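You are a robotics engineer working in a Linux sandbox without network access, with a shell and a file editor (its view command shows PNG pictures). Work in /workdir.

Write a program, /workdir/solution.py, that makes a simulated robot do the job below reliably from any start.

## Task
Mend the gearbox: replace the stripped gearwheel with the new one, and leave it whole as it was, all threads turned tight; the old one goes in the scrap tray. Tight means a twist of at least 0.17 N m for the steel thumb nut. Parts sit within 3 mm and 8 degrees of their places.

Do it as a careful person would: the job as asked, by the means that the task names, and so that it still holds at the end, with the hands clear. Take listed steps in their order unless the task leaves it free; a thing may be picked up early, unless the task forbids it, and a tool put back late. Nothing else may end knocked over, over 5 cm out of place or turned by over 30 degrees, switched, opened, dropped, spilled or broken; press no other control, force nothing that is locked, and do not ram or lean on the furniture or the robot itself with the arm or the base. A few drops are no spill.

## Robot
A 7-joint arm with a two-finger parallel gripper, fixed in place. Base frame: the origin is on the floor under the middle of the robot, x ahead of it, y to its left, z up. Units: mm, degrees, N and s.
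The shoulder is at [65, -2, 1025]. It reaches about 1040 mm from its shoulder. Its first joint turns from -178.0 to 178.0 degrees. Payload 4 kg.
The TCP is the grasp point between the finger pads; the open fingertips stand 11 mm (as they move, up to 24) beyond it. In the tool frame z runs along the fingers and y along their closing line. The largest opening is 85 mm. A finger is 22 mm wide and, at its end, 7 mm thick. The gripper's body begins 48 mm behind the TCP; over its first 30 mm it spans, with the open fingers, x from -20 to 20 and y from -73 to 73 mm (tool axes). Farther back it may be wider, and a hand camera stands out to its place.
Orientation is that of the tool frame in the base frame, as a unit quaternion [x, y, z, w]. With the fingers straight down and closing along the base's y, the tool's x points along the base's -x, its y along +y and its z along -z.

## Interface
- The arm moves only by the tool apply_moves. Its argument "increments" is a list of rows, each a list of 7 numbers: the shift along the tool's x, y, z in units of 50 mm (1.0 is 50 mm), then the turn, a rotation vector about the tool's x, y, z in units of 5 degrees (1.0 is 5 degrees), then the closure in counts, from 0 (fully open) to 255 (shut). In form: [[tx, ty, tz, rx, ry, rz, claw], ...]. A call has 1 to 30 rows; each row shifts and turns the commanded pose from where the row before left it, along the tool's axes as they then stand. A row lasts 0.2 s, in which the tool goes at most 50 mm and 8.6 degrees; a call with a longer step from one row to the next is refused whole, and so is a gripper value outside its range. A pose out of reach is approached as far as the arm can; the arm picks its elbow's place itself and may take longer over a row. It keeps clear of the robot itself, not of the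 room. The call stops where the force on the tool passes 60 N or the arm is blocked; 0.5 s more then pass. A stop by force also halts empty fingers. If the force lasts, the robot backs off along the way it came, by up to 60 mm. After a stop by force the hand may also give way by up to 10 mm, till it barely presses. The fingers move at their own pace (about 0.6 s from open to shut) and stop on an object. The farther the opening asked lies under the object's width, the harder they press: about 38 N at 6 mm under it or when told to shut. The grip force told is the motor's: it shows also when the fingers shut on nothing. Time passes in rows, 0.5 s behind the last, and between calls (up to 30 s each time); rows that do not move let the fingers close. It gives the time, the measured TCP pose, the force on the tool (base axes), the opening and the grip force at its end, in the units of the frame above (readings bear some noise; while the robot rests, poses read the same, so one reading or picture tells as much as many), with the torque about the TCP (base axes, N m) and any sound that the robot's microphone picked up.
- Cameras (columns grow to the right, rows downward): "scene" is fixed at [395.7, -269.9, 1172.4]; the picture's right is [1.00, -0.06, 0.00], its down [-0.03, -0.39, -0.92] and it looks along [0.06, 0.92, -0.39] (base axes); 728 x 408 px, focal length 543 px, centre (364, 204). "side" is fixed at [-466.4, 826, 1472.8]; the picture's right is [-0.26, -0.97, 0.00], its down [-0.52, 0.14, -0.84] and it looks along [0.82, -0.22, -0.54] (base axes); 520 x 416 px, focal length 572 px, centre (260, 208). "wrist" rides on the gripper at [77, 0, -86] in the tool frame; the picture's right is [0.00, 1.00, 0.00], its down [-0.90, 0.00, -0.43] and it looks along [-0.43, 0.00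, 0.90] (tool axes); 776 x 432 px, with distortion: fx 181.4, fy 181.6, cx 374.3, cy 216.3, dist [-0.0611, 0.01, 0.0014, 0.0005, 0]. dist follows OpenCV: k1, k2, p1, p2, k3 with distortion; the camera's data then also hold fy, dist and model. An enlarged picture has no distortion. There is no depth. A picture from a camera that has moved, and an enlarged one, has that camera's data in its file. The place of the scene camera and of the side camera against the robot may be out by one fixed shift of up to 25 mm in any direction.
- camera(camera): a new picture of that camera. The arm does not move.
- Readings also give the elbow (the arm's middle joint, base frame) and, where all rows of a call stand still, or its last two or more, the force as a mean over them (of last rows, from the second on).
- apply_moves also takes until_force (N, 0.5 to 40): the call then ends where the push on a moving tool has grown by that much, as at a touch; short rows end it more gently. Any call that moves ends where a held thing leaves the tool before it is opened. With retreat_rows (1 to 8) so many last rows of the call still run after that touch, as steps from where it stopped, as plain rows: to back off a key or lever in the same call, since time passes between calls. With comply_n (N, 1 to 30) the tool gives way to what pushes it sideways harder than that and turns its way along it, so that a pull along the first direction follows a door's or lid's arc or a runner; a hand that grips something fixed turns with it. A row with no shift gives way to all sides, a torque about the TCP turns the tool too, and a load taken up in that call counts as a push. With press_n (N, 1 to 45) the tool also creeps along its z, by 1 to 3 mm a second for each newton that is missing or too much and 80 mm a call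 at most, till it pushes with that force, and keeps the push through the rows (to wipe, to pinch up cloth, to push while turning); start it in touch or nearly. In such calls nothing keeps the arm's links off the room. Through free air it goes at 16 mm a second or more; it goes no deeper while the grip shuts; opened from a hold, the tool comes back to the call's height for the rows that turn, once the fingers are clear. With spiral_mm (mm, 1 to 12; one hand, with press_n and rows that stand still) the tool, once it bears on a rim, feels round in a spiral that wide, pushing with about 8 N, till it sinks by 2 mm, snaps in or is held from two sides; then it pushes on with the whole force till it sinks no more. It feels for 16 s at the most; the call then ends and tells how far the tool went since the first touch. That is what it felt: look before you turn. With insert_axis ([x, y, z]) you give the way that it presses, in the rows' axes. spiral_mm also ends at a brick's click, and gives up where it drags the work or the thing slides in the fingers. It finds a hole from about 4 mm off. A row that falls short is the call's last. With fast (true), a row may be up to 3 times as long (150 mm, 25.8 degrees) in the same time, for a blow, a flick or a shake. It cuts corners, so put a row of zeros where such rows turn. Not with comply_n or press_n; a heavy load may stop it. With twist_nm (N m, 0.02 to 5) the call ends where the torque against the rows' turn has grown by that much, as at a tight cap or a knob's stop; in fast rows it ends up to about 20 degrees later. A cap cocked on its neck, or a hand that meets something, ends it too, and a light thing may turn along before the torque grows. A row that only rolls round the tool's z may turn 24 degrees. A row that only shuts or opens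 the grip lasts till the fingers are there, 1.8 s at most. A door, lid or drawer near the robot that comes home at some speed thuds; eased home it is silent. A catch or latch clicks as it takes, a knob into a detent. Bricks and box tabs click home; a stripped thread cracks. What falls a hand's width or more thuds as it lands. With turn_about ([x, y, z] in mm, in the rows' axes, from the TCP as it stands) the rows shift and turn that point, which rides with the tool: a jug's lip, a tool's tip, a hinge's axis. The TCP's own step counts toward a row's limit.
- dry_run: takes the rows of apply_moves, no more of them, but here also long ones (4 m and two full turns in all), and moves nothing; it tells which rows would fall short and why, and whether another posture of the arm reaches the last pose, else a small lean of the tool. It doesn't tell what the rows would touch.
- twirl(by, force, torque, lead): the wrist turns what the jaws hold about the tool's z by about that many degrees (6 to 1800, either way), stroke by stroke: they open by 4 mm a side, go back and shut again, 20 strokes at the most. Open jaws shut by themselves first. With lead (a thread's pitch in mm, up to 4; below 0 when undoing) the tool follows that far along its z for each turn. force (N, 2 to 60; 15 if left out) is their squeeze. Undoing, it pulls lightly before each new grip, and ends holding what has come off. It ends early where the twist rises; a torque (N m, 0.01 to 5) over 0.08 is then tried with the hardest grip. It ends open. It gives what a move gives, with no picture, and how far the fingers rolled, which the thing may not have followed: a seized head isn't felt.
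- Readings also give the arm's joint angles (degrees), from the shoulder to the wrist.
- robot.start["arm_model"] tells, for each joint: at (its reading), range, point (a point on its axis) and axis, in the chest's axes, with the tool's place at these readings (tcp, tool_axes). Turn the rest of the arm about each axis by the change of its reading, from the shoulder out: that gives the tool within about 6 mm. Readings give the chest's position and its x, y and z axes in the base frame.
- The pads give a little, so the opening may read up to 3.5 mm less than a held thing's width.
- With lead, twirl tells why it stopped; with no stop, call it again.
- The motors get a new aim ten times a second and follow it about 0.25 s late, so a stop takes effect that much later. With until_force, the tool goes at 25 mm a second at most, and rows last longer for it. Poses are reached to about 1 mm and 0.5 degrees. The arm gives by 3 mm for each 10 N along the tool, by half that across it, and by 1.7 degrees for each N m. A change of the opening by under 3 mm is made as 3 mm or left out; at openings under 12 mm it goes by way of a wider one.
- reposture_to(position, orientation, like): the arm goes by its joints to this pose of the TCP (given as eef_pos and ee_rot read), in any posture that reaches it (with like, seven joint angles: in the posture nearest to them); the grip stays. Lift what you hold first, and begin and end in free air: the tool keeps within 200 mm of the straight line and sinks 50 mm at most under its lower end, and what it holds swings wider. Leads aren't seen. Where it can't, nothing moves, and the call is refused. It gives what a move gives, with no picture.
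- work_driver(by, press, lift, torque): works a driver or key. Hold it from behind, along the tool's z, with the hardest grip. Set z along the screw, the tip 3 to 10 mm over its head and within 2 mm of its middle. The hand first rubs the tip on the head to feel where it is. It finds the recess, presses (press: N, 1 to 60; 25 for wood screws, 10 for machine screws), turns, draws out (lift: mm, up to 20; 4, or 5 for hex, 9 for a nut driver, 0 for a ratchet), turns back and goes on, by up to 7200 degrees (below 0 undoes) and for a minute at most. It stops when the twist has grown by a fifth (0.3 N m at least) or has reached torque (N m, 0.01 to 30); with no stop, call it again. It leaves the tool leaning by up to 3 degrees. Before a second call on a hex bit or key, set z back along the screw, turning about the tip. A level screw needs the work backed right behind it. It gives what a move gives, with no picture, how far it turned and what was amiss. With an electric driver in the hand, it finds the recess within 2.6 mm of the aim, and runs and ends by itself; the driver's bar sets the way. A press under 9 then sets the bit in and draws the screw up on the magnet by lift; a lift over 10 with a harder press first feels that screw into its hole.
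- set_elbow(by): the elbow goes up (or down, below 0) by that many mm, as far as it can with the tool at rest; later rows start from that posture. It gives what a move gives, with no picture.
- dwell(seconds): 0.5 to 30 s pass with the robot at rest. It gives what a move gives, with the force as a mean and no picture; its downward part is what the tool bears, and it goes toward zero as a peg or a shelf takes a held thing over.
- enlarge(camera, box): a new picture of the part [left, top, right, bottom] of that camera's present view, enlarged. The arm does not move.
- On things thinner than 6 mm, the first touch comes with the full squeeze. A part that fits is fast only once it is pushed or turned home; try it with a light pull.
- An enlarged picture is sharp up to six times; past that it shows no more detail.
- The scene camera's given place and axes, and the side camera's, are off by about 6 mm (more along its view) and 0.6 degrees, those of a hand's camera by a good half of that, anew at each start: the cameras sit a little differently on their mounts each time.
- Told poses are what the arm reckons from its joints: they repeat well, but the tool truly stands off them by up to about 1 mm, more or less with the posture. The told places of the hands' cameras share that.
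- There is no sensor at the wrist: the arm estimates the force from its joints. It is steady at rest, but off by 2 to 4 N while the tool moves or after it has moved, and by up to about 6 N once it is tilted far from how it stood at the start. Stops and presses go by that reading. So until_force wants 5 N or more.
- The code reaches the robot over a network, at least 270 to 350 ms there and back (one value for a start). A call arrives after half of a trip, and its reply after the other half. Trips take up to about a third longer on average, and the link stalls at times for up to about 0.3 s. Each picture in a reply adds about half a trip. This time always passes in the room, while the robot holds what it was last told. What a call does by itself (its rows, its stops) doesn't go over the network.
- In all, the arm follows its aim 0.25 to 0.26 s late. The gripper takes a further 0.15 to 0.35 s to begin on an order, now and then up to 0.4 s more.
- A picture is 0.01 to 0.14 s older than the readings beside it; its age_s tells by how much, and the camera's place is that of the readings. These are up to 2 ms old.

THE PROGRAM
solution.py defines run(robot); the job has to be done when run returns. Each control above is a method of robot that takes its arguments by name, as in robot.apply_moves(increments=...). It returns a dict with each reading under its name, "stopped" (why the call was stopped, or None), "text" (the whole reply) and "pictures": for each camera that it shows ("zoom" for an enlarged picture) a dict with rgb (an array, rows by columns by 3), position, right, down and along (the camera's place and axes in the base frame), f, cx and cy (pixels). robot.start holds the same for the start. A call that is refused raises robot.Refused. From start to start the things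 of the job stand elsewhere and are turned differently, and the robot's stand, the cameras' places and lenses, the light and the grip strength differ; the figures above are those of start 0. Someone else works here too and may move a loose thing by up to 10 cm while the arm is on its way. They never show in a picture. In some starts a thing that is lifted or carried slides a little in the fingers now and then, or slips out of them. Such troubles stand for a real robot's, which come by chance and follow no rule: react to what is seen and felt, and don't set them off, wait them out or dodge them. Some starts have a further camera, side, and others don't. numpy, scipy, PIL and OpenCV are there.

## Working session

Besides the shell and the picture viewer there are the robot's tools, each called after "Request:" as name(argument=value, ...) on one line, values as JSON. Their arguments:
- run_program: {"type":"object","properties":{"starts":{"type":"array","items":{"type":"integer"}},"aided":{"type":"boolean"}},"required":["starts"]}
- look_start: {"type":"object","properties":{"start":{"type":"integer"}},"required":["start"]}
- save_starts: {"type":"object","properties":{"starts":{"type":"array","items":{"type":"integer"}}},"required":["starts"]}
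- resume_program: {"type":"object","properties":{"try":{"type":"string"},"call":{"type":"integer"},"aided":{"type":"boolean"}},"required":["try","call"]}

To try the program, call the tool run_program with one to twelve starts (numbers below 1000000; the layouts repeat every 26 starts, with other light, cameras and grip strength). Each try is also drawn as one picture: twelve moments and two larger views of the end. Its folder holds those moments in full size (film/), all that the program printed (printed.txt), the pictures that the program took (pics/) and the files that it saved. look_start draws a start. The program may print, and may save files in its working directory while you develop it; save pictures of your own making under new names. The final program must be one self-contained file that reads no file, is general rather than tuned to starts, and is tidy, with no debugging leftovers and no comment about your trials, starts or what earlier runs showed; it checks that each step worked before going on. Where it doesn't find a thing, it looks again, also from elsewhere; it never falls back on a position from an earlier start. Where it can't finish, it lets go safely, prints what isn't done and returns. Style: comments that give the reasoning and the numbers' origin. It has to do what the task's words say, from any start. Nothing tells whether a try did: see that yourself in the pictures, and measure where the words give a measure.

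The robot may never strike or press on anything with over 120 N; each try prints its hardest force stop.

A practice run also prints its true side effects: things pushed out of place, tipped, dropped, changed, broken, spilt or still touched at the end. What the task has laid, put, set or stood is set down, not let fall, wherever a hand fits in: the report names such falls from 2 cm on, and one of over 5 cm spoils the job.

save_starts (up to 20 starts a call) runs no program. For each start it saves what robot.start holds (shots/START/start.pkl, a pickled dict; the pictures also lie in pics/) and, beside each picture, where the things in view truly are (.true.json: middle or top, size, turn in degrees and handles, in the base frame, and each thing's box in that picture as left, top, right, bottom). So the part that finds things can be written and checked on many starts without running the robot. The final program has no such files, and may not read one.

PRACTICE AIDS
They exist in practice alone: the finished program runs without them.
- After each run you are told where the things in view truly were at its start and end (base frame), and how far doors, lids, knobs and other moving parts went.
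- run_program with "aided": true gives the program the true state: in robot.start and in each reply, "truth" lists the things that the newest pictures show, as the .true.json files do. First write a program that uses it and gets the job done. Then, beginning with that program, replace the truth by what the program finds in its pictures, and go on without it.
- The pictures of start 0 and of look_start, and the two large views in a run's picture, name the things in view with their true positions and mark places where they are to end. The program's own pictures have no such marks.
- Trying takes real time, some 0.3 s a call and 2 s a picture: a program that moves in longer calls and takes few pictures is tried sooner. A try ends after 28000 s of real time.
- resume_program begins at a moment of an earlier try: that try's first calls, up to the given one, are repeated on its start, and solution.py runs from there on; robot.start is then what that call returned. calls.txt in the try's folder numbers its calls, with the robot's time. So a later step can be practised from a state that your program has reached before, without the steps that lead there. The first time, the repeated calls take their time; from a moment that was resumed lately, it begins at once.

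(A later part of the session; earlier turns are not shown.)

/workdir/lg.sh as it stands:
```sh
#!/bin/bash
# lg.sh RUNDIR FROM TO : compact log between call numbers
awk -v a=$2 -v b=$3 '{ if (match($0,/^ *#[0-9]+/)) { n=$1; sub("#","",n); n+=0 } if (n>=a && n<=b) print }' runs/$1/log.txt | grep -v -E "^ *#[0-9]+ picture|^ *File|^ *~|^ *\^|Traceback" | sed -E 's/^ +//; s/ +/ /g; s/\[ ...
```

```bash
cd /workdir; sed -n 420,803p src/e_job.py
```

```text
                        return T
                    spots = spots[norm(spots - spot) > 10]
        return None

    def free_spot(self, part, grip):
        """Room for a part, if need be farther along the bench."""
        for along in (None, 0, 220, -220):
            if along is not None:
                self.survey(along)
            if (T := self.room_for(part, grip)) is not None:
                return T
        raise Unfinished(f"there is no room on the bench for the {part.name}")

    # ------------------------------------------------------------------------- taking and setting down

    def buried(self, points, but=()):
        """How deep the deepest of these points lies under the top of the bench or of a thing on it."""
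        sky = points[0] + 1e5 * UP
        return max(self.table - points[:, 2].min(),
                   *(other.shape.cover(apply(inv(other.pose), points), apply(inv(other.pose), sky)).max()
                     for other in self.known(but)))

    def too_low(self, T, opening):
        """How far short of a pose the hand, coming straight down, would be stopped."""
        hand, below = hand_shape(opening, whole=True), apply(inv(T), T[:3, 3] - 1e5 * UP)
        around = np.vstack([apply(inv(T) @ other.pose, other.hull[::2]) for other in self.known()])
        return max(self.buried(apply(T, hand.corners())), hand.cover(around, below).max())

    def serves(self, T):
        """Whether the arm reaches a pose and can lift a part clear from there."""
        return self.arm.reaches(at_height(T, self.safe_height(T) + 15))

    def grasps(self, part):
        """The ways to put the pads squarely on a part, as (pose of the tool, band, opening), the best first.

        It counts most that the part can be set down upright, next that the hand leans little, and
        then that the grip suits the seat or, for a fallen part, that it has not failed already. The
        hand swings about the pads' point 5 mm behind their tips. A fallen part may lie so close to
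        others that only the pads' edges get at it."""
        arm, seat, options = self.arm, self.base.pose @ part.seat, []
        ways = list(product((0, 7, -7), (PLAY, 5))) if part.fallen else [(0, PLAY)]
        for band, side, swing in product(part.bands[:1 + part.fallen], part.sides, range(-180, 180, 3 + 3 * part.fallen)):
            width, tips, _ = band
            inner = hand_pose((tips + 5) * UP, side, swing) @ pose((5 - fingertip(width)) * UP)
            T = part.pose @ inner
            if LEANS[0] <= lean_of(T) <= LEANS[1] and abs(T[2, 1]) < 0.6 and abs(arm.wind(T)) < 165 - abs(lean_of(T)):
                askew = wrap(yaw_of(self.hand_for(part, seat, inv(inner))) - self.side_for(part))
                cost = (30 * abs(swing - np.clip(swing, *LEANS)) + 10 * (180 - tilt_of(T)) + 300 * abs(T[2, 1])
                        + (400 * sum(gap(T, old) < 25 for old in part.tried) if part.fallen else abs(askew))
                        + 0.05 * abs(arm.wind(T) - arm.wind(arm.aim)))
                options += [(cost + 40 * abs(slide) - 30 * play, T @ pose((slide, 0, 0)), band, width + play)
                            for slide, play in ways]
        return [option[1:] for option in sorted(options, key=lambda option: option[0])]

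    def grasp_pose(self, part):
        """The best grasp that, raised till the opened hand is clear, still has 4 mm of the part's
        axis between the pads, as (pose of the tool, width, opening); None if there is none."""
        for T, (width, low, high), opening in self.grasps(part):
            if self.serves(T):
                T = shifted(T, self.too_low(shifted(T, -0.5 * UP), opening) * UP)
                x, _, z = apply(inv(T) @ part.pose, np.arange(low + 0.5, high)[:, None] * UP).T
                if np.sum((np.abs(x) < 10) & (z < fingertip(width))) >= 4:
                    return T, width, opening
        return None

    def drag(self, part):
        """Draws a part that the fingers cannot get round by 40 mm into the open, with their shut tips on its top."""
        arm, own = self.arm, apply(part.pose, part.hull[::5])
        top = apply(part.pose, part.shape.middle())
        top += self.buried(top[None]) * UP
        around = np.vstack([apply(other.pose, other.hull) for other in self.known(but=[part])])
        ways = [np.outer([5, 12, 25, 40], heading(angle)) for angle in range(0, 360, 15)]
        way = min(ways, key=lambda w: sum(self.buried(own + by, [part]) for by in w) - 0.1 * norm(around - top - w[-1]).min())
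        hands = [hand_pose(top + fingertip(0) * UP, arm.azimuth(top) + wind) for wind in range(-90, 90, 15)]
        T = min(hands, key=lambda T: self.too_low(T, 0) + self.too_low(shifted(T, way[2]), 0))
        if not self.serves(T):
            raise Unfinished(f"the {part.name} is out of reach")
        self.reach_for(shifted(T, 12 * UP), 0)
        if arm.feel_down(T[2, 3] - 8):
            arm.rise(-2)                          # about 6 N
            arm.move(shifted(arm.aim, way[-1]), 3.0, until_force=12)
            part.pose = shifted(part.pose, way[-1])

    def reach_for(self, T, opening):
        self.climb()
        self.arm.opening = opening
        self.travel(T)
        self.arm.lower(T)

    def sight_gripped(self, part):
        """The pads shift a part as they shut. Its height is known as long as it stands, so one picture fixes the rest."""
        view = self.arm.look(part.outline(part.pose, 4))
        fit = search(view, part.body, [part.pose @ pose(yaw=turn) for turn in part.turns(3.5)], 2.5,
                     [2, 2, 0, 0, 0, 3], self.things(but=[part]))
        if fit.score < SEEN:
            raise Mishap("it is not between the fingers as it should be")
        return fit.pose

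    def pick(self, part):
        arm, may_catch = self.arm, part.mounted or part.fallen
        if part in self.nuts and part.mounted:
            self.unscrew(part)
        elif grasp := self.grasp_pose(part):
            T, width, opening = grasp
            part.tried = [*part.tried, T] if part.fallen else []
            self.reach_for(T, opening)
            arm.grasp(width)
        else:
            if not part.mounted:
                self.drag(part)
            raise Mishap("there was no room for the fingers")
        gripped = part.pose if part.fallen else self.sight_gripped(part)
        self.held, self.grip, part.mounted = part, inv(arm.tool) @ gripped, False
        self.bench = self.bench[0], self.clutter_without([part])
        start = arm.aim
        if (may_catch and self.takes_along()) or arm.rise(self.safe_height(start) - arm.aim[2, 3], 5.0, until_force=12):
            arm.rise(start[2, 3] + 0.5 - arm.aim[2, 3], 1.5, until_force=24)     # the easing pull counts as a push
            self.release()
            raise Mishap("it does not come off by itself")

    def takes_along(self):
        """Lifts the held part by 7 mm and tells whether it sticks, or anything next to it rises too.
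        The gearbox is too light for that to show as a force."""
        arm, before, place = self.arm, self.arm.tool, self.held.pose[:3, 3]
        arm.rise(7, 2.5)
        view = arm.look(self.held.outline(self.held.pose, 30))
        lift = (arm.tool - before)[:3, 3]

        def fit(other, shares, slack):
            guesses = [shifted(other.pose, share * lift) @ pose(yaw=turn) for share in shares for turn in other.turns(2.5)]
            return search(view, other.body, guesses, 0, slack, self.things(but=[other]), keep=3)

        for other in self.assembly():
            stayed = fit(other, [0], [0.3, 0.3, 0, 0, 0, 1])
            if stayed.count > 40 and stayed.score < SURE:
                rose = fit(other, [0.5, 0.75, 1], np.ones(6))
                height = apply(rose.pose @ inv(other.pose), place)[2] - place[2]
                if rose.count > 40 and height > 2.5 and rose.score > max(stayed.score + 0.22, SEEN):
                    return True
        return lift[2] < 4.5                      # the arm gives that much only under the gearbox's weight

    def check_grip(self):
        """Measures the held part's pose anew, as it may have slid, swung or spun between the pads."""
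        part, tool = self.held, self.arm.tool
        view = self.arm.look(np.vstack([part.outline(shifted(tool @ self.grip, -z * UP), 5) for z in (0, 8)]))
        tool = self.arm.tool
        T, axes = tool @ self.grip, tool[:3, :3]
        fit = refine(view, part.body, T, [0.3, 0.3, 0, 0, 0, 0.5], reach=0.6, axes=axes)
        pinch = apply(tool, [0, 0, fingertip(part.width) - 4])
        for swings in ([0], [-16, -10, -5, 5, 10, 16]):
            if fit.score < SURE:
                guesses = [turned(shifted(T, -sunk * UP), swing * axes[:, 1], pinch) @ pose(yaw=spin)
                           for sunk in (0, 2, 4, 6, 9) for swing in swings for spin in part.turns(12)]
                slid = search(view, part.body, guesses, 6, [2, 0.5, 2, 0, 3, 2], keep=10, axes=axes)
                fit = slid if slid.score > fit.score + 0.05 else fit
        if fit.score < SEEN:
            raise Mishap("it hangs askew in the fingers")
        self.grip = inv(tool) @ fit.pose

    def release(self):
        part, self.held = self.held, None
        part.pose = self.arm.tool @ self.grip
        self.arm.jaws(self.arm.width + PLAY)

    def set_down(self, target):
        """Lowers the held part till it stands, with the tool near `target`, and lets go."""
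        self.travel(target)
        self.arm.lower(shifted(target, 10 * UP))
        if not self.arm.feel_down(target[2, 3] - 14):
            raise Mishap("there is nothing under it")
        self.release()

    def park(self, part):
        self.set_down(self.free_spot(part, self.grip))
        part.pose = self.standing(part.pose)

    def scrap(self, part):
        """Sets the part into the tray, 10 mm short of its middle; to reach a far tray the hand leans."""
        self.find(self.tray)
        out = self.arm.azimuth(self.tray.pose[:3, 3])
        floor = apply(self.tray.pose, 4 * UP) - 10 * heading(out)
        level = shifted(self.arm.aim, floor - (self.arm.aim @ self.grip)[:3, 3])
        for lean in range(0, 31, 2):
            T = turned(level, lean * heading(out - 90), floor)
            T = shifted(T, (floor[2] - lowest(T @ self.grip, part.hull)) * UP)
            if self.serves(T):
                self.set_down(T)
                part.pose = pose(floor, yaw_of(part.pose))
                return
        raise Unfinished("the scrap tray is out of reach")

    def mount(self, part):
        """Slides the held part onto its shaft; the depth at which it stops tells how that went."""
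        arm = self.arm
        enough = THREAD + 1.2 if part in self.nuts else CAUGHT
        aside = 55 if part in (self.bridge, self.crank) else 0   # from right above, these hide their seats
        for _ in range(4):
            home = self.hand_for(part, self.seat_of(part), self.grip)
            self.travel(shifted(home, -aside * heading(arm.azimuth(home[:3, 3]))))
            self.check_grip()
            if self.sight_gearbox() > 8:
                continue
            if part.driver:
                self.sight_on_shaft(part.driver)
            home = self.hand_for(part, self.seat_of(part), self.grip)
            if self.too_low(home, part.width + PLAY) > 1 or tilt_of(home) < 165 or not self.serves(home):
                raise Mishap("this grip does not suit its seat")
            self.travel(home)
            arm.lower(shifted(home, (part.entry - part.seat[2, 3] + 3) * UP))
            arm.feel_down(home[2, 3] - 4)
            for radius in (1.2, 1.6, 2.0):
                if arm.tool[2, 3] - home[2, 3] > enough:
                    arm.rub(radius, 3 * radius if part.driver else 0.2)
                    arm.feel_down(home[2, 3] - 4)
            if arm.tool[2, 3] - home[2, 3] < enough:
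                break
        else:
            raise Mishap("it does not go onto its shaft")
        if part in self.nuts:
            return self.screw_down(part)
        wound = yaw_of(inv(self.base.pose) @ self.seat_of(part))
        if part is self.crank and abs(wound) > 8:                # meshing has turned the gears: back as they stood
            arm.move(turned(shifted(arm.aim, UP), -wound * UP, self.seat_of(part)[:3, 3]))
        self.release()

    # ------------------------------------------------------------------------- threads

    def wind_back(self, nut, wind):
        """Lets go of a nut and turns the wrist by whole flats to about `wind`. The hand follows
        the nut along its thread by as much as the last stroke has moved it."""
        back = 30 * round((wind - self.arm.wind(self.arm.aim)) / 30)
        self.arm.jaws(nut.width + 8)
        self.arm.rise(-PITCH * back / 360)
        self.arm.roll(back)

    def unscrew(self, nut):
        """Turns a nut off its thread and ends holding it. Within a stroke the arm's give takes up the lead."""
        arm, lead = self.arm, PITCH * STROKE / 360
        side = arm.azimuth(nut.pose[:3, 3]) - STROKE / 2
        side -= wrap(side - yaw_of(nut.pose) - 15, 30)           # square on two flats
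        self.reach_for(hand_pose(apply(nut.pose, (nut.tips + fingertip(nut.width) + lead / 2) * UP), side),
                       nut.width + PLAY)
        nut.tight = False
        while True:
            arm.grasp(nut.width)
            arm.roll(STROKE)
            nut.pose = shifted(nut.pose, lead * UP)
            if nut.pose[2, 3] - self.seat_of(nut)[2, 3] > THREAD:
                return
            self.wind_back(nut, -STROKE / 2)

    def screw_down(self, nut):
        """Runs the held nut down from the start of its thread and tightens it.

        Once it is snug, the pads ride up from its flats (23.2 mm across) onto its corners (24 mm).
        Each corner passed shoves the gearbox by a millimetre, so the last turn is made in steps."""
        arm, ahead, flats = self.arm, 360 * THREAD / PITCH, self.arm.width
        self.held, nut.pose = None, arm.tool @ self.grip         # from here on it must not be lifted
        arm.rise(-1.2)                                           # about 4 N, for the thread to take
        while ahead > -720:
            wind = arm.wind(arm.aim)
            snug = arm.roll(-min(wind + STROKE / 2, max(ahead - 270, 20)), twist_nm=0.4) or arm.width > flats + 0.25
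            ahead -= wind - arm.wind(arm.aim)
            if snug or arm.wind(arm.aim) < 5 - STROKE / 2:
                self.wind_back(nut, STROKE / 2)
                nut.tight = snug and self.tighten(nut)
                if nut.tight:
                    return arm.jaws(nut.width + PLAY)
                arm.grasp(nut.width)
        raise Mishap("its thread has not taken")

    def tighten(self, nut):
        """Grips a nut that seems snug, turns it on, and tells whether it holds against that.

        The torque reading has a bias, and scatters by 0.08 N m from move to move. So the mean of
        six steps is compared with that of like steps made with open fingers. It has to pass TIGHT
        by three times its own scatter, unless the pads slip, as they do from 0.2 to 0.45 N m on."""
        arm = self.arm
        idle = np.mean([arm.nudge() for _ in range(15)][2:])
        arm.grasp(nut.width)
        torques, widths, twist = [], [], 0.0
        for _ in range(45):
            torques.append(arm.nudge() - idle)
            widths.append(arm.width)
            twist, slips = max(twist, sum(torques[-6:]) / 6), np.ptp(widths) > 0.55
            if twist > (TIGHT if slips else TIGHT + 0.11):
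                return True
        if slips:
            self.doubts.append(f"The fingers slip round the {nut.name} at about {twist:.2f} N m; it may not be tight.")
        return slips

    # ------------------------------------------------------------------------- the steps

    def recover(self):
        """Leaves the hand empty after a mishap. A part still held is set down first."""
        arm, part = self.arm, self.held
        if part and arm.least_width:
            try:
                return self.park(part)
            except (Mishap, Unfinished):
                if arm.least_width:
                    arm.feel_down(self.table)
        if part:
            self.release()
            part.pose = self.standing(part.pose)
        else:
            arm.jaws(max(arm.opening, arm.width + PLAY))

    def shift(self, part, put, arrived):
        """Takes a part and puts it somewhere, till a look shows that it has arrived. If it has
        fallen, it is first stood on the bench again."""
        for attempt in range(14):
            try:
                if not attempt:
                    self.survey()
                self.find(part)
                if arrived(part):
                    return
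                self.pick(part)
                (self.park if part.fallen else put)(part)
            except Mishap as mishap:
                print(f"{part.name}: {mishap}; trying again")
                self.recover()
                part.fallen = True
        raise Unfinished(f"the {part.name} could not be put in its place")

    def on_bench(self, part):
        return not part.mounted and not part.fallen

    def in_tray(self, part):
        if part.mounted:
            return False
        self.find(self.tray)
        return (np.abs(apply(inv(self.tray.pose) @ part.pose, part.hull)[:, :2]) < [63, 53]).all()

    def seated(self, part):
        return (part.mounted and part.pose[2, 3] - self.seat_of(part)[2, 3] < CAUGHT
                and (part.tight or part not in self.nuts))

    def prepare(self):
        self.arm.unfold()
        self.find_gearbox()
        for _ in range(3):
            try:
                self.calibrate()
                self.find(self.tray)
                return self.find(self.new)
            except Mishap as mishap:
                print(f"looking round: {mishap}; trying again")
        raise Unfinished("the bench could not be looked over")

    def steps(self):
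        """The job as a list of (words, action)."""
        discard = partial(self.shift, self.old, self.scrap, self.in_tray)
        return [("find the gearbox, the tray and the new gearwheel", self.prepare),
                *((f"take off the {part.name}", partial(self.shift, part, self.park, self.on_bench))
                  for part in self.covers),
                ("lay the stripped gearwheel in the tray", discard),
                *((f"fit the {part.name}", partial(self.shift, part, self.mount, self.seated))
                  for part in [self.new, *self.covers[::-1]]),
                ("see that the stripped gearwheel is still in the tray", discard)]

    def stand_clear(self):
        self.recover()
        if self.table is not None:
            self.climb()
            self.arm.move(self.arm.within_reach(at_height(self.arm.aim, self.table + 260)))


def run(robot):
    job = Repair(robot)
    steps = job.steps()
    troubles = (Mishap, Unfinished, robot.Refused)
    try:
        while steps:
            steps[0][1]()
            steps.pop(0)
        print("The gearbox is mended.", *job.doubts)
    except troubles as trouble:
        print(f"Stopped: {trouble}. Not done: {'; '.join(words for words, _ in steps)}.")
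    try:
        job.stand_clear()
    except troubles as trouble:
        print(f"The hand may not be clear: {trouble}.")
```

```bash
cd /workdir; ls runs | tail -30; ls runs/022_start46; cat runs/022_start46/printed.txt
```

```text
019_start37
019_start38
019_start39
019_start40
020_start26
020_start27
020_start29
020_start30
020_start31
020_start32
020_start37
020_start8
021_start26
021_start27
021_start30
021_start31
021_start37
021_start8
022_start41
022_start42
022_start43
022_start44
022_start45
022_start46
022_start47
022_start48
022_start49
022_start50
022_start51
022_start52
calls.txt
film
film.png
log.txt
meta.pkl
pics
printed.txt
solution.py
v0002.jpg
v0004.jpg
v0011.jpg
v0014.jpg
v0016.jpg
v0018.jpg
v0020.jpg
v0022.jpg
v0024.jpg
v0026.jpg
v0028.jpg
v0030.jpg
v0032.jpg
v0034.jpg
v0036.jpg
v0038.jpg
v0039.jpg
v0043.jpg
v0045.jpg
v0053.jpg
v0055.jpg
v0057.jpg
v0058.jpg
v0098.jpg
v0100.jpg
v0109.jpg
v0111.jpg
v0113.jpg
v0114.jpg
v0155.jpg
v0157.jpg
v0165.jpg
v0167.jpg
v0169.jpg
v0170.jpg
v0174.jpg
v0176.jpg
v0184.jpg
v0186.jpg
v0188.jpg
v0189.jpg
v0193.jpg
v0195.jpg
v0203.jpg
v0205.jpg
v0207.jpg
v0208.jpg
v0212.jpg
v0214.jpg
v0222.jpg
v0224.jpg
v0226.jpg
v0227.jpg
v0231.jpg
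v0236.jpg
v0237.jpg
v0241.jpg
v0243.jpg
v0246.jpg
v0253.jpg
v0255.jpg
v0257.jpg
v0259.jpg
v0263.jpg
v0266.jpg
v0267.jpg
v0268.jpg
v0276.jpg
v0277.jpg
v0279.jpg
v0281.jpg
v0285.jpg
v0288.jpg
v0289.jpg
v0290.jpg
v0297.jpg
v0298.jpg
v0300.jpg
v0302.jpg
v0306.jpg
v0309.jpg
v0310.jpg
v0317.jpg
v0318.jpg
v0320.jpg
v0322.jpg
v0326.jpg
v0329.jpg
v0330.jpg
v0340.jpg
v0341.jpg
v0343.jpg
v0345.jpg
v0349.jpg
v0352.jpg
v0353.jpg
v0467.jpg
v0468.jpg
v0470.jpg
v0472.jpg
v0476.jpg
v0479.jpg
v0480.jpg
v0562.jpg
v0563.jpg
v0565.jpg
v0567.jpg
v0571.jpg
v0574.jpg
v0575.jpg
v0576.jpg
v0583.jpg
v0584.jpg
v0586.jpg
v0588.jpg
v0590.jpg
stripped gearwheel: it slipped out of the fingers; trying again
The gearbox is mended. The fingers slip round the thumb nut at the output end at about 0.17 N m; it may not be tight.
```

```bash
cd /workdir; cat nuts.py; python3 nuts.py 022 2>&1 | cut -c1-220; cat src/z_dev.py
```

```text
import sys,re,glob
for d in sorted(glob.glob(f'runs/{sys.argv[1]}_start*')):
    L=open(d+'/log.txt').read().split('\n'); 
    for i,l in enumerate(L):
        if l.strip().startswith('> screw_down'):
            ind=len(l)-len(l.lstrip()); out=[]; tot=0; nud=0; first=None; w=23
            for m in L[i+1:]:
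                if len(m)-len(m.lstrip())<=ind: break
                g=re.search(r'#(\d+) t.* r(-?[\d.]+) (.*)pos \[.*?, .*?, (.*?)\] F \[(.*?)\] Tz (\S+) w (\S+)',m)
                if not g: continue
                if first is None: first=(g[1],g[4],g[5])
                r=float(g[2])
                if 'twist' in g[3]:
                    s=re.search(r'stopped in row (\d+)',m); out.append(f'{-r:.0f}'+(f'!{s[1]}' if s else ''))
                if abs(r+2)<.01 and float(g[7])<27: nud+=1
            print(d[9:],first,' '.join(out)[:110],'nudges',nud)
start41 ('480', '822.2', '0.4, 1.1, 3.8') -226 -300 -300 -300 -300 -300 -300 -44 -20 -20 -20 -20 -20 -20 nudges 0
start41 ('575', '821.6', '0.7, 0.7, 3.8') -57 -300 -300 -300 -300 -300 -300 -213 -20 -20 -20 -20 -7 -20 -20 nudges 0
start42 ('346', '822.6', '-0.6, 0.2, 4.1') -231 -300 -300 -300 -300 -300 -300 -38 -20 -20 -20 -20 -20 -20 -20 -20 -20 -20 -20 -20 -20 -20!1 nudges 0
start42 ('445', '821.7', '0.8, 0.2, 3.5') -32 -300 -300 -300 -300 -300 -300 -238 -20 -20 -20 -20 -20 -20 nudges 0
start43 ('360', '821.9', '0.8, -1.0, 2.5') -258 -300 -300 -300 -300!7 -187 -300 -282 -18!1 nudges 0
start43 ('502', '822.5', '0.5, 0.5, 3.5') -32 -300 -300 -300 -300 -300 -300 -238 -20 -20 -20 -20 -20 -20!1 nudges 0
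start44 ('343', '821.7', '-0.7, -0.6, 1.9') -263 -300 -300 -300 -300 -300 -300 -20 -20 -20 -20 -20 -20 nudges 0
start44 ('433', '821.6', '0.4, -0.3, 4.6') -35 -300 -300 -300 -300 -300 -300 -234 -20 -20 -20 -5 -20 -20 nudges 0
start45 ('346', '821.4', '0.5, 0.8, 1.3') -237 -300 -300 -300 -300 -300 -300 -32 -20 -20 -20 -20 -20 -20 nudges 0
start45 ('436', '821.9', '-1.7, 1.1, 1.9') -42 -300 -300 -300 -300 -300 -300 -228 -20 -20 -20 -12 -20 -20 nudges 0
start46 ('357', '822.0', '-0.1, -0.6, 1.2') -232 -300 -300 -300 -300 -300 -300 -38 -20 -20 -20 -20 -20 -20 nudges 0
start46 ('484', '821.6', '-0.8, -2.2, 2.2') -58 -300 -300 -300 -300 -300 -300 -211 -20 -20 -20 -20 -9 -20 nudges 0
start47 ('343', '821.5', '0.1, 0.5, 2.1') -234 -300 -300 -300 -300 -300 -300 -36 -20 -20 -20 -20 -20 -20 nudges 0
start47 ('432', '822.4', '0.0, -0.6, 2.1') -37 -300 -300 -300 -300 -300 -300 -233 -20 -20 -20 -7 -20 -20 nudges 0
start48 ('345', '821.3', '-1.9, -1.6, 2.4') -225 -300 -300 -300 -300 -300 -300 -44 -20 -20 -20 -20 -20 -20 nudges 0
start48 ('435', '821.7', '-1.4, -0.7, 3.2') -55 -300 -300 -300 -300 -300 -300 -214 -20 -20 -20 -20 -6 -20 -20 nudges 0
start49 ('349', '820.3', '-0.8, 0.6, 2.5') -263 -300 -300 -300 -300 -300 -300 -20 -20 -20 -20 -20 -20 nudges 0
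start49 ('439', '820.7', '-1.6, -0.7, 3.3') -64 -300 -300 -300 -300 -300 -300 -206 -20 -20 -20 -20 -14 -20 nudges 0
start50 ('350', '821.1', '-0.1, 0.0, 2.4') -241 -300 -300 -300 -300 -300 -300 -28 -20 -20 -20 -20 -20 -20 nudges 0
start50 ('447', '821.9', '-0.2, -0.3, 1.8') -41 -300 -300 -300 -300 -300 -300 -229 -20 -20 -20 -11 -20 -20 nudges 0
start51 ('373', '824.2', '-0.9, -0.5, 4.2') -263 -300 -300 -300 -300 -300 -300 -20 -20 -20 -20 -20 -20 nudges 0
start51 ('464', '821.1', '1.5, 2.4, 2.8') -65 -300 -300 -300 -300 -300 -300 -204 -20 -20 -20 -20 -15 -20 nudges 0
start52 ('343', '821.1', '-1.9, -2.0, 1.7') -261 -300 -300 -300 -300 -300 -300 -20 -20 -20 -20 -20 -20 nudges 0
start52 ('433', '821.1', '-1.8, 1.4, 0.7') -38 -300 -300 -300 -300 -300 -300 -232 -20 -20 -20 -8 -20 -20 nudges 0


# ============================================================ DEV TAIL (not in the final program)
import time, pickle, traceback, sys, functools
np.set_printoptions(precision=2, suppress=True, linewidth=200)
_LOG = open('log.txt', 'w'); _T0 = time.time(); _D = dict(n=0, calls=0, depth=0, job=None, meta=[], truth={}, t=0)
def log(*a): _LOG.write('  ' * _D['depth'] + ' '.join(str(x) for x in a) + '\n'); _LOG.flush()
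def _p(T):
    j = _D['job']
    if T is None: return 'None'
    s = f'{T[:3,3]} y{yaw_of(T):.2f} t{tilt_of(T):.1f}'
    if j is not None and j.base.pose is not None:
        B = inv(j.base.pose) @ T; s += f' box{B[:3,3]} y{yaw_of(B):.1f}'
    return s
def _s(x):
    if isinstance(x, Part): return x.name
    if isinstance(x, np.ndarray) and x.shape == (4, 4): return _p(x)
    if isinstance(x, tuple): return ' '.join(map(_s, x))
    if isinstance(x, list): return f"{len(x)} items"
    if callable(x): return getattr(x, '__name__', '?')
    return str(x)[:60]
class _Robot:
    def __init__(s, r): s.r = r; s.start = r.start; s.Refused = r.Refused
    def __getattr__(s, name):
        def f(**kw):
            L = getattr(s.r, name)(**kw); _D['calls'] += 1
            if name == 'apply_moves':
                rows = np.array(kw['increments']); tot = rows.sum(0); _D['t'] = L['t']
                log(f"#{_D['calls']} t{L['t']} n{len(rows)} d{tot[:3]*50} r{tot[5]*5:.1f}", {k: v for k, v in kw.items() if k != 'increments'} or '', 'pos', L['eef_pos'], 'F', L['contact_force'], 'Tz', L['ft_torque'][2], 'w', L['gripper_width'], L['gripper_force'], 'j', np.round(L['joint angles']).astype(int), L['text'].split('1.0]]')[-1].strip().replace('\n', ' ')[:230])
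            elif not L.get('pictures'): log(f"#{_D['calls']} {name}", L.get('joint angles'), L['text'][-150:])
            else:
                _D['n'] += 1; j = _D['job']
                for k, pic in L['pictures'].items():
                    cv2.imwrite(f"v{_D['calls']:04d}.jpg", pic['rgb'][:, :, ::-1], [1, 97, cv2.IMWRITE_JPEG_SAMPLING_FACTOR, cv2.IMWRITE_JPEG_SAMPLING_FACTOR_444])
                    _D['meta'].append(dict(call=_D['calls'], pic={a: b for a, b in pic.items() if a != 'rgb'}, tool=View(pic).told @ inv(CAMERA_MOUNT), w=j.arm.width, corr=j.arm.correction, truth=L.get('truth'), state=_state(j)))
                log(f"#{_D['calls']} picture")
                for i, t in enumerate(L.get('truth') or []):
                    if 'centre' in t and 'yaw' in t and 'tilt' in t:
                        key = (t['name'], tuple(t['centre']), t['yaw'], t['tilt'])
                        if key not in _D['truth']: log('      TRUE', *key, t.get('foot_top_z'))
                        _D['truth'][key] = 1
            return L
        return f
def _state(j):
    return dict(table=j.table, held=j.held and j.held.name, grip=j.grip, parts={p.name: (p.pose, p.mounted) for p in j.parts})
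def _trace(cls, name):
    fn = getattr(cls, name)
    @functools.wraps(fn)
    def g(self, *a, **k):
        log(f'> {name}', *[_s(x) for x in a], f'[rt {time.time()-_T0:.0f}]'); _D['depth'] += 1
        try: r = fn(self, *a, **k)
        except Exception as e:
            if not getattr(e, '_told', 0): log('!!', type(e).__name__, e); e._told = 1
            raise
        finally: _D['depth'] -= 1
        if name == 'ease_onto': log('< eased', self.tool[:3, 3] - a[0][:3, 3], turn_of(self.tool @ inv(a[0])))
        elif name in ('pick', 'check_grip') and self.grip is not None: log('< grip', self.grip[:3, 3], 'axis', self.grip[:3, 2] * 57.3, 'yaw', round(yaw_of(self.grip), 2))
        elif name == 'calibrate': log('< cal', self.arm.correction[:3, 3], turn_of(self.arm.correction), 'table', self.table, _p(self.base.pose))
        elif r is not None: log('<', name, _s(r))
        return r
    setattr(cls, name, g)
for _n in 'find_gearbox calibrate survey sight_gearbox sight_on_shaft sight_loose sight_fallen leads candidates find free_spot grasp_pose pick drag check_grip release set_down park scrap mount unscrew screw_down shift tighten recover takes_along stand_clear'.split():
    if hasattr(Repair, _n): _trace(Repair, _n)
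_trace(Arm, 'rub')
def _fitlog(fn):
    def g(*a, **k):
        inner = _D.get('in'); _D['in'] = 1; t = time.process_time()
        try: f = fn(*a, **k)
        finally: _D['in'] = inner
        if not inner: log(f'= {fn.__name__} {f.score:.2f} n{f.count}', _p(f.pose), f'cpu{time.process_time()-t:.1f}')
        return f
    return g
search_tumbled = _fitlog(search_tumbled); search = _fitlog(search); refine = _fitlog(refine)
_init = Repair.__init__
def _init2(self, robot): _init(self, robot); _D['job'] = self
Repair.__init__ = _init2
_run = run
def run(robot):
    try: _run(_Robot(robot))
    except Exception: log(traceback.format_exc()); print(traceback.format_exc()[-300:])
    finally: pickle.dump(_D['meta'], open('meta.pkl', 'wb'))
```

```bash
cd /workdir; grep -n "tighten\|screw_down" runs/022_start46/log.txt; sed -n '1,3p' runs/022_start46/calls.txt | cut -c1-200; bash lg.sh runs/022_start46 353 470 170 | cut -c1-170 | head -150
```

```text
891:    > screw_down thumb nut at the output end [rt 1251]
938:      > tighten thumb nut at the output end [rt 1478]
1000:      < tighten True
1057:    > screw_down thumb nut at the crank end [rt 1667]
1108:      > tighten thumb nut at the crank end [rt 1858]
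1134:      < tighten True
1 4.2 s apply_moves
2 4.5 s enlarge
3 12.2 s apply_movesawk: fatal: cannot open file `runs/runs/022_start46/log.txt' for reading: No such file or directory
```

```bash
cd /workdir; sed -n '925,1004p' runs/022_start46/log.txt | sed -E 's/ +/ /g; s/d\[[^]]*\]//; s/pos \[[^]]*\]//' | cut -c1-150
```

```text
 #390 t914.9 n1  r0.0  F [-0.8, -0.2, -1.0] Tz -0.07 w 31.2 0.1 j [ 77 62 72 91 -61 74 -104] 
 #391 t919.8 n13  r-300.0  F [-0.7, -2.7, -1.9] Tz -0.13 w 31.2 0.1 j [ 10 57 -57 88 51 64 111] 
 #392 t921.8 n1  r-0.0  F [-0.7, -2.3, -2.1] Tz -0.09 w 23.1 25.5 j [ 10 57 -57 88 51 64 111] 
 #393 t923.1 n2  r37.5 {'twist_nm': 0.4}  F [0.4, -1.4, -0.4] Tz -0.12 w 23.1 24.6 j [ 22 47 -31 89 28 52 90] 
 #394 t924.1 n1  r20.0 {'twist_nm': 0.4}  F [0.6, -1.9, -2.6] Tz -0.12 w 23.1 25.2 j [ 30 44 -18 89 16 49 79] 
 #395 t925.2 n1  r20.0 {'twist_nm': 0.4}  F [0.6, -1.1, -2.1] Tz -0.01 w 23.1 25.3 j [38 43 -4 90 3 48 70] 
 #396 t926.3 n1  r20.0 {'twist_nm': 0.4}  F [-0.8, 0.1, -1.9] Tz 0.02 w 23.1 25.3 j [ 46 43 10 90 -10 48 60] 
 #397 t927.4 n1  r20.0 {'twist_nm': 0.4}  F [1.1, -0.5, -1.4] Tz -0.06 w 23.1 25.0 j [ 55 44 25 90 -22 51 51] 
 #398 t929.2 n1  r20.0 {'twist_nm': 0.4}  F [0.5, 0.2, -3.1] Tz 0.06 w 23.1 24.6 j [ 62 47 38 91 -34 55 40] 
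 #399 t930.4 n1  r20.0 {'twist_nm': 0.4}  F [0.9, 0.2, -6.3] Tz 0.01 w 24.0 27.1 j [ 69 52 52 91 -45 60 28] 
 #400 t933.5 n1  r-0.0  F [1.0, -0.3, -1.3] Tz 0.08 w 31.7 0.1 j [ 69 52 52 91 -45 60 28] 
 #401 t934.5 n1  r0.0  F [0.7, 0.1, -2.4] Tz -0.04 w 31.7 0.0 j [ 69 51 52 91 -45 60 28] 
 #402 t937.3 n7  r-150.0  F [0.6, -2.8, -1.9] Tz 0.01 w 31.7 0.0 j [ 10 58 -59 88 53 65 102] 
 > tighten thumb nut at the output end [rt 1478]
 #403 t938.4 n1  r2.0  F [0.1, -1.9, -1.5] Tz 0.05 w 31.7 0.0 j [ 10 58 -58 88 52 64 101] 
 #404 t939.4 n1  r2.0  F [1.3, -1.6, -1.3] Tz 0.09 w 31.7 0.1 j [ 10 57 -58 88 52 64 99] 
 #405 t940.5 n1  r2.0  F [1.5, -1.2, -1.5] Tz 0.08 w 31.7 0.0 j [ 10 57 -57 88 52 64 98] 
 #406 t941.5 n1  r2.0  F [1.4, -1.1, -2.3] Tz 0.04 w 31.7 0.1 j [ 10 57 -57 88 51 64 96] 
 #407 t942.6 n1  r2.0  F [1.1, -1.6, -2.2] Tz 0.02 w 31.7 0.0 j [ 10 57 -56 88 51 63 94] 
 #408 t943.6 n1  r2.0  F [1.0, -1.5, -1.7] Tz -0.02 w 31.7 0.1 j [ 10 56 -56 88 51 63 92] 
 #409 t944.7 n1  r2.0  F [0.8, -0.8, -1.9] Tz -0.05 w 31.7 0.1 j [ 11 56 -56 88 50 63 90] 
 #410 t945.7 n1  r2.0  F [0.1, -1.3, -2.1] Tz 0.02 w 31.7 0.2 j [ 11 56 -55 88 50 63 89] 
 #411 t946.8 n1  r2.0  F [-0.5, -1.4, -2.6] Tz -0.04 w 31.7 0.1 j [ 11 56 -55 88 50 62 87] 
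 #412 t947.9 n1  r2.0  F [0.0, -0.9, -2.2] Tz -0.04 w 31.7 0.0 j [ 11 56 -54 88 49 62 85] 
 #413 t949.0 n1  r2.0  F [0.0, -0.9, -2.1] Tz -0.02 w 31.7 0.0 j [ 11 55 -54 88 49 62 84] 
 #414 t950.0 n1  r2.0  F [0.8, -1.0, -1.7] Tz 0.0 w 31.7 0.1 j [ 11 55 -53 88 48 62 82] 
 #415 t951.1 n1  r2.0  F [-0.3, -1.0, -0.8] Tz 0.03 w 31.7 0.1 j [ 12 55 -53 88 48 61 80] 
 #416 t952.1 n1  r2.0  F [0.0, -0.6, -1.2] Tz 0.02 w 31.7 0.1 j [ 12 55 -52 88 48 61 78] 
 #417 t953.2 n1  r2.0  F [0.5, 0.1, -1.7] Tz -0.03 w 31.7 0.1 j [ 12 55 -52 88 47 61 76] 
 #418 t954.8 n1  r0.0  F [-1.2, -1.8, -0.4] Tz -0.07 w 24.0 28.8 j [ 12 55 -52 88 47 61 77] 
 #419 t956.4 n1  r2.0  F [-0.9, -2.5, -0.8] Tz 0.08 w 24.0 25.4 j [ 12 55 -52 88 46 61 75] 
 #420 t957.5 n1  r2.0  F [-1.4, -3.1, -0.5] Tz 0.0 w 24.0 25.1 j [ 12 54 -51 88 46 61 73] 
 #421 t958.5 n1  r2.0  F [0.1, -2.7, -2.0] Tz -0.05 w 23.5 24.8 j [ 13 54 -50 89 46 60 71] 
 #422 t959.6 n1  r2.0  F [-0.5, -4.6, -1.7] Tz 0.0 w 23.5 24.4 j [ 13 54 -50 88 46 60 70] 
 #423 t960.6 n1  r2.0  F [-0.9, -3.3, -3.0] Tz 0.03 w 23.5 23.6 j [ 13 54 -50 88 45 60 68] 
 #424 t961.6 n1  r2.0  F [-1.4, -3.9, -2.3] Tz 0.03 w 23.5 23.8 j [ 13 54 -49 88 45 60 67] 
 #425 t962.7 n1  r2.0  F [0.1, -3.7, -2.2] Tz 0.12 w 23.1 23.3 j [ 14 53 -49 88 44 59 65] 
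 #426 t963.8 n1  r2.0  F [-0.7, -4.2, -1.8] Tz 0.18 w 23.1 23.6 j [ 14 53 -48 88 44 59 63] 
 #427 t964.8 n1  r2.0  F [0.7, -3.3, -1.5] Tz 0.18 w 23.1 23.8 j [ 14 53 -48 89 44 59 61] 
 #428 t965.9 n1  r2.0  F [-1.3, -4.0, -2.4] Tz 0.21 w 23.1 23.6 j [ 14 53 -47 89 43 58 60] 
 #429 t966.9 n1  r2.0  F [-1.3, -4.8, -2.3] Tz 0.22 w 23.5 23.6 j [ 14 52 -47 88 43 59 58] 
 #430 t968.0 n1  r2.0  F [-1.5, -4.7, -2.2] Tz 0.1 w 23.5 24.2 j [ 14 52 -46 88 42 58 56] 
 #431 t969.1 n1  r2.0  F [-0.8, -4.2, -1.6] Tz 0.1 w 23.5 24.6 j [ 14 52 -46 89 42 58 55] 
 #432 t970.2 n1  r2.0  F [-1.0, -3.9, -1.8] Tz 0.13 w 23.5 24.7 j [ 15 52 -45 88 41 58 53] 
 #433 t971.2 n1  r2.0  F [-0.8, -2.7, -1.6] Tz 0.1 w 24.0 24.7 j [ 15 52 -45 89 41 57 51] 
 #434 t972.3 n1  r2.0  F [-1.9, -2.9, -1.1] Tz 0.05 w 24.0 24.8 j [ 15 52 -45 88 41 58 49] 
 #435 t973.3 n1  r2.0  F [-1.7, -3.0, -1.6] Tz 0.03 w 24.0 25.0 j [ 15 52 -45 88 41 58 47] 
 #436 t974.4 n1  r2.0  F [-0.5, -2.6, -2.4] Tz 0.03 w 24.0 25.1 j [ 16 51 -44 89 40 57 45] 
 #437 t976.2 n1  r2.0  F [0.3, -2.7, -5.0] Tz -0.04 w 23.5 24.7 j [ 16 51 -44 89 40 57 43] 
 #438 t977.2 n1  r2.0  F [1.0, -1.6, -4.6] Tz -0.09 w 23.5 23.9 j [ 16 51 -43 89 39 56 42] 
 #439 t978.3 n1  r2.0  F [0.1, -1.1, -4.5] Tz -0.16 w 23.5 23.5 j [ 16 51 -43 89 39 56 40] 
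 #440 t979.3 n1  r2.0  F [0.7, -1.6, -4.1] Tz -0.1 w 23.1 23.2 j [ 16 51 -42 89 38 56 39] 
 #441 t980.4 n1  r2.0  F [0.0, -1.1, -4.1] Tz -0.09 w 23.1 23.1 j [ 16 50 -42 89 38 56 37] 
 #442 t981.4 n1  r2.0  F [0.0, -1.8, -3.1] Tz 0.02 w 23.1 23.6 j [ 17 50 -41 89 38 56 35] 
 #443 t982.5 n1  r2.0  F [-0.4, -3.3, -4.2] Tz 0.06 w 23.1 22.9 j [ 17 50 -41 89 37 56 34] 
 #444 t983.5 n1  r2.0  F [-0.3, -2.2, -4.6] Tz 0.14 w 23.5 23.8 j [ 17 50 -40 89 37 55 32] 
 #445 t984.6 n1  r2.0  F [-0.7, -1.8, -3.8] Tz 0.01 w 23.5 23.3 j [ 18 50 -40 89 36 55 30] 
 #446 t985.6 n1  r2.0  F [-0.6, -1.9, -3.8] Tz 0.02 w 23.5 24.5 j [ 18 50 -39 89 36 55 29] 
 #447 t986.7 n1  r2.0  F [0.2, -1.2, -4.5] Tz 0.04 w 23.5 24.2 j [ 18 49 -39 89 35 55 27] 
 #448 t987.8 n1  r2.0  F [-0.2, -1.5, -4.4] Tz 0.03 w 24.0 25.2 j [ 18 49 -38 89 35 55 26] 
 #449 t988.8 n1  r2.0  F [-0.1, -1.9, -3.4] Tz 0.06 w 24.0 25.7 j [ 18 49 -38 89 34 54 24] 
 #450 t989.9 n1  r2.0  F [-0.1, -1.5, -4.0] Tz -0.01 w 24.0 25.2 j [ 19 49 -37 89 34 54 22] 
 #451 t990.9 n1  r2.0  F [-0.4, -2.0, -3.7] Tz 0.0 w 24.0 25.0 j [ 19 49 -37 89 34 54 20] 
 #452 t992.0 n1  r2.0  F [-0.1, -2.1, -4.4] Tz -0.04 w 23.5 24.9 j [ 19 48 -36 89 33 54 19] 
 #453 t993.0 n1  r2.0  F [1.0, -2.0, -4.1] Tz -0.04 w 23.5 24.6 j [ 20 48 -36 89 33 54 17] 
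 #454 t994.1 n1  r2.0  F [0.5, -1.6, -4.6] Tz -0.06 w 23.5 23.8 j [ 20 48 -35 89 32 53 15] 
 #455 t995.1 n1  r2.0  F [-0.1, -1.4, -5.5] Tz 0.04 w 23.5 23.4 j [ 20 48 -34 89 32 53 14] 
 #456 t996.2 n1  r2.0  F [0.0, -0.6, -3.6] Tz 0.07 w 23.1 23.7 j [ 20 48 -34 89 31 53 12] 
 #457 t997.2 n1  r2.0  F [0.0, -1.9, -2.8] Tz 0.07 w 23.1 22.8 j [ 20 48 -34 89 31 53 10] 
 #458 t998.3 n1  r2.0  F [0.3, -1.1, -2.7] Tz 0.16 w 23.1 22.7 j [ 21 48 -33 89 30 53 9] 
 #459 t999.3 n1  r2.0  F [-0.6, -1.9, -3.2] Tz 0.17 w 23.1 23.7 j [ 21 47 -33 89 30 53 8] 
 #460 t1000.4 n1  r2.0  F [-0.4, -2.5, -4.4] Tz 0.12 w 23.5 23.3 j [ 22 47 -32 89 29 53 6] 
 #461 t1001.4 n1  r2.0  F [-1.0, -1.6, -3.5] Tz 0.09 w 23.5 24.0 j [ 22 47 -32 89 29 52 4] 
 #462 t1002.5 n1  r2.0  F [-0.5, -1.3, -4.1] Tz 0.13 w 23.5 24.5 j [ 22 47 -31 89 28 52 3] 
 #463 t1003.5 n1  r2.0  F [-1.5, -1.9, -4.5] Tz 0.06 w 23.5 24.2 j [ 22 47 -30 89 28 52 1] 
 < tighten True
 #464 t1005.7 n1  r0.0  F [1.2, -0.5, -1.5] Tz 0.12 w 35.6 0.0 j [ 22 47 -30 89 28 52 0] 
 > find thumb nut at the output end [rt 1633]
 #465 t1007.2 n3  r0.0  F [0.1, -1.1, -2.5] Tz -0.25 w 35.6 0.1 j [ 21 44 -33 88 27 56 1] 
 #466 t1009.8 n9  r-72.2  F [-0.3, -1.5, -2.0] Tz -0.11 w 35.6 0.0 j [ 13 51 -50 87 42 62 62] 
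```

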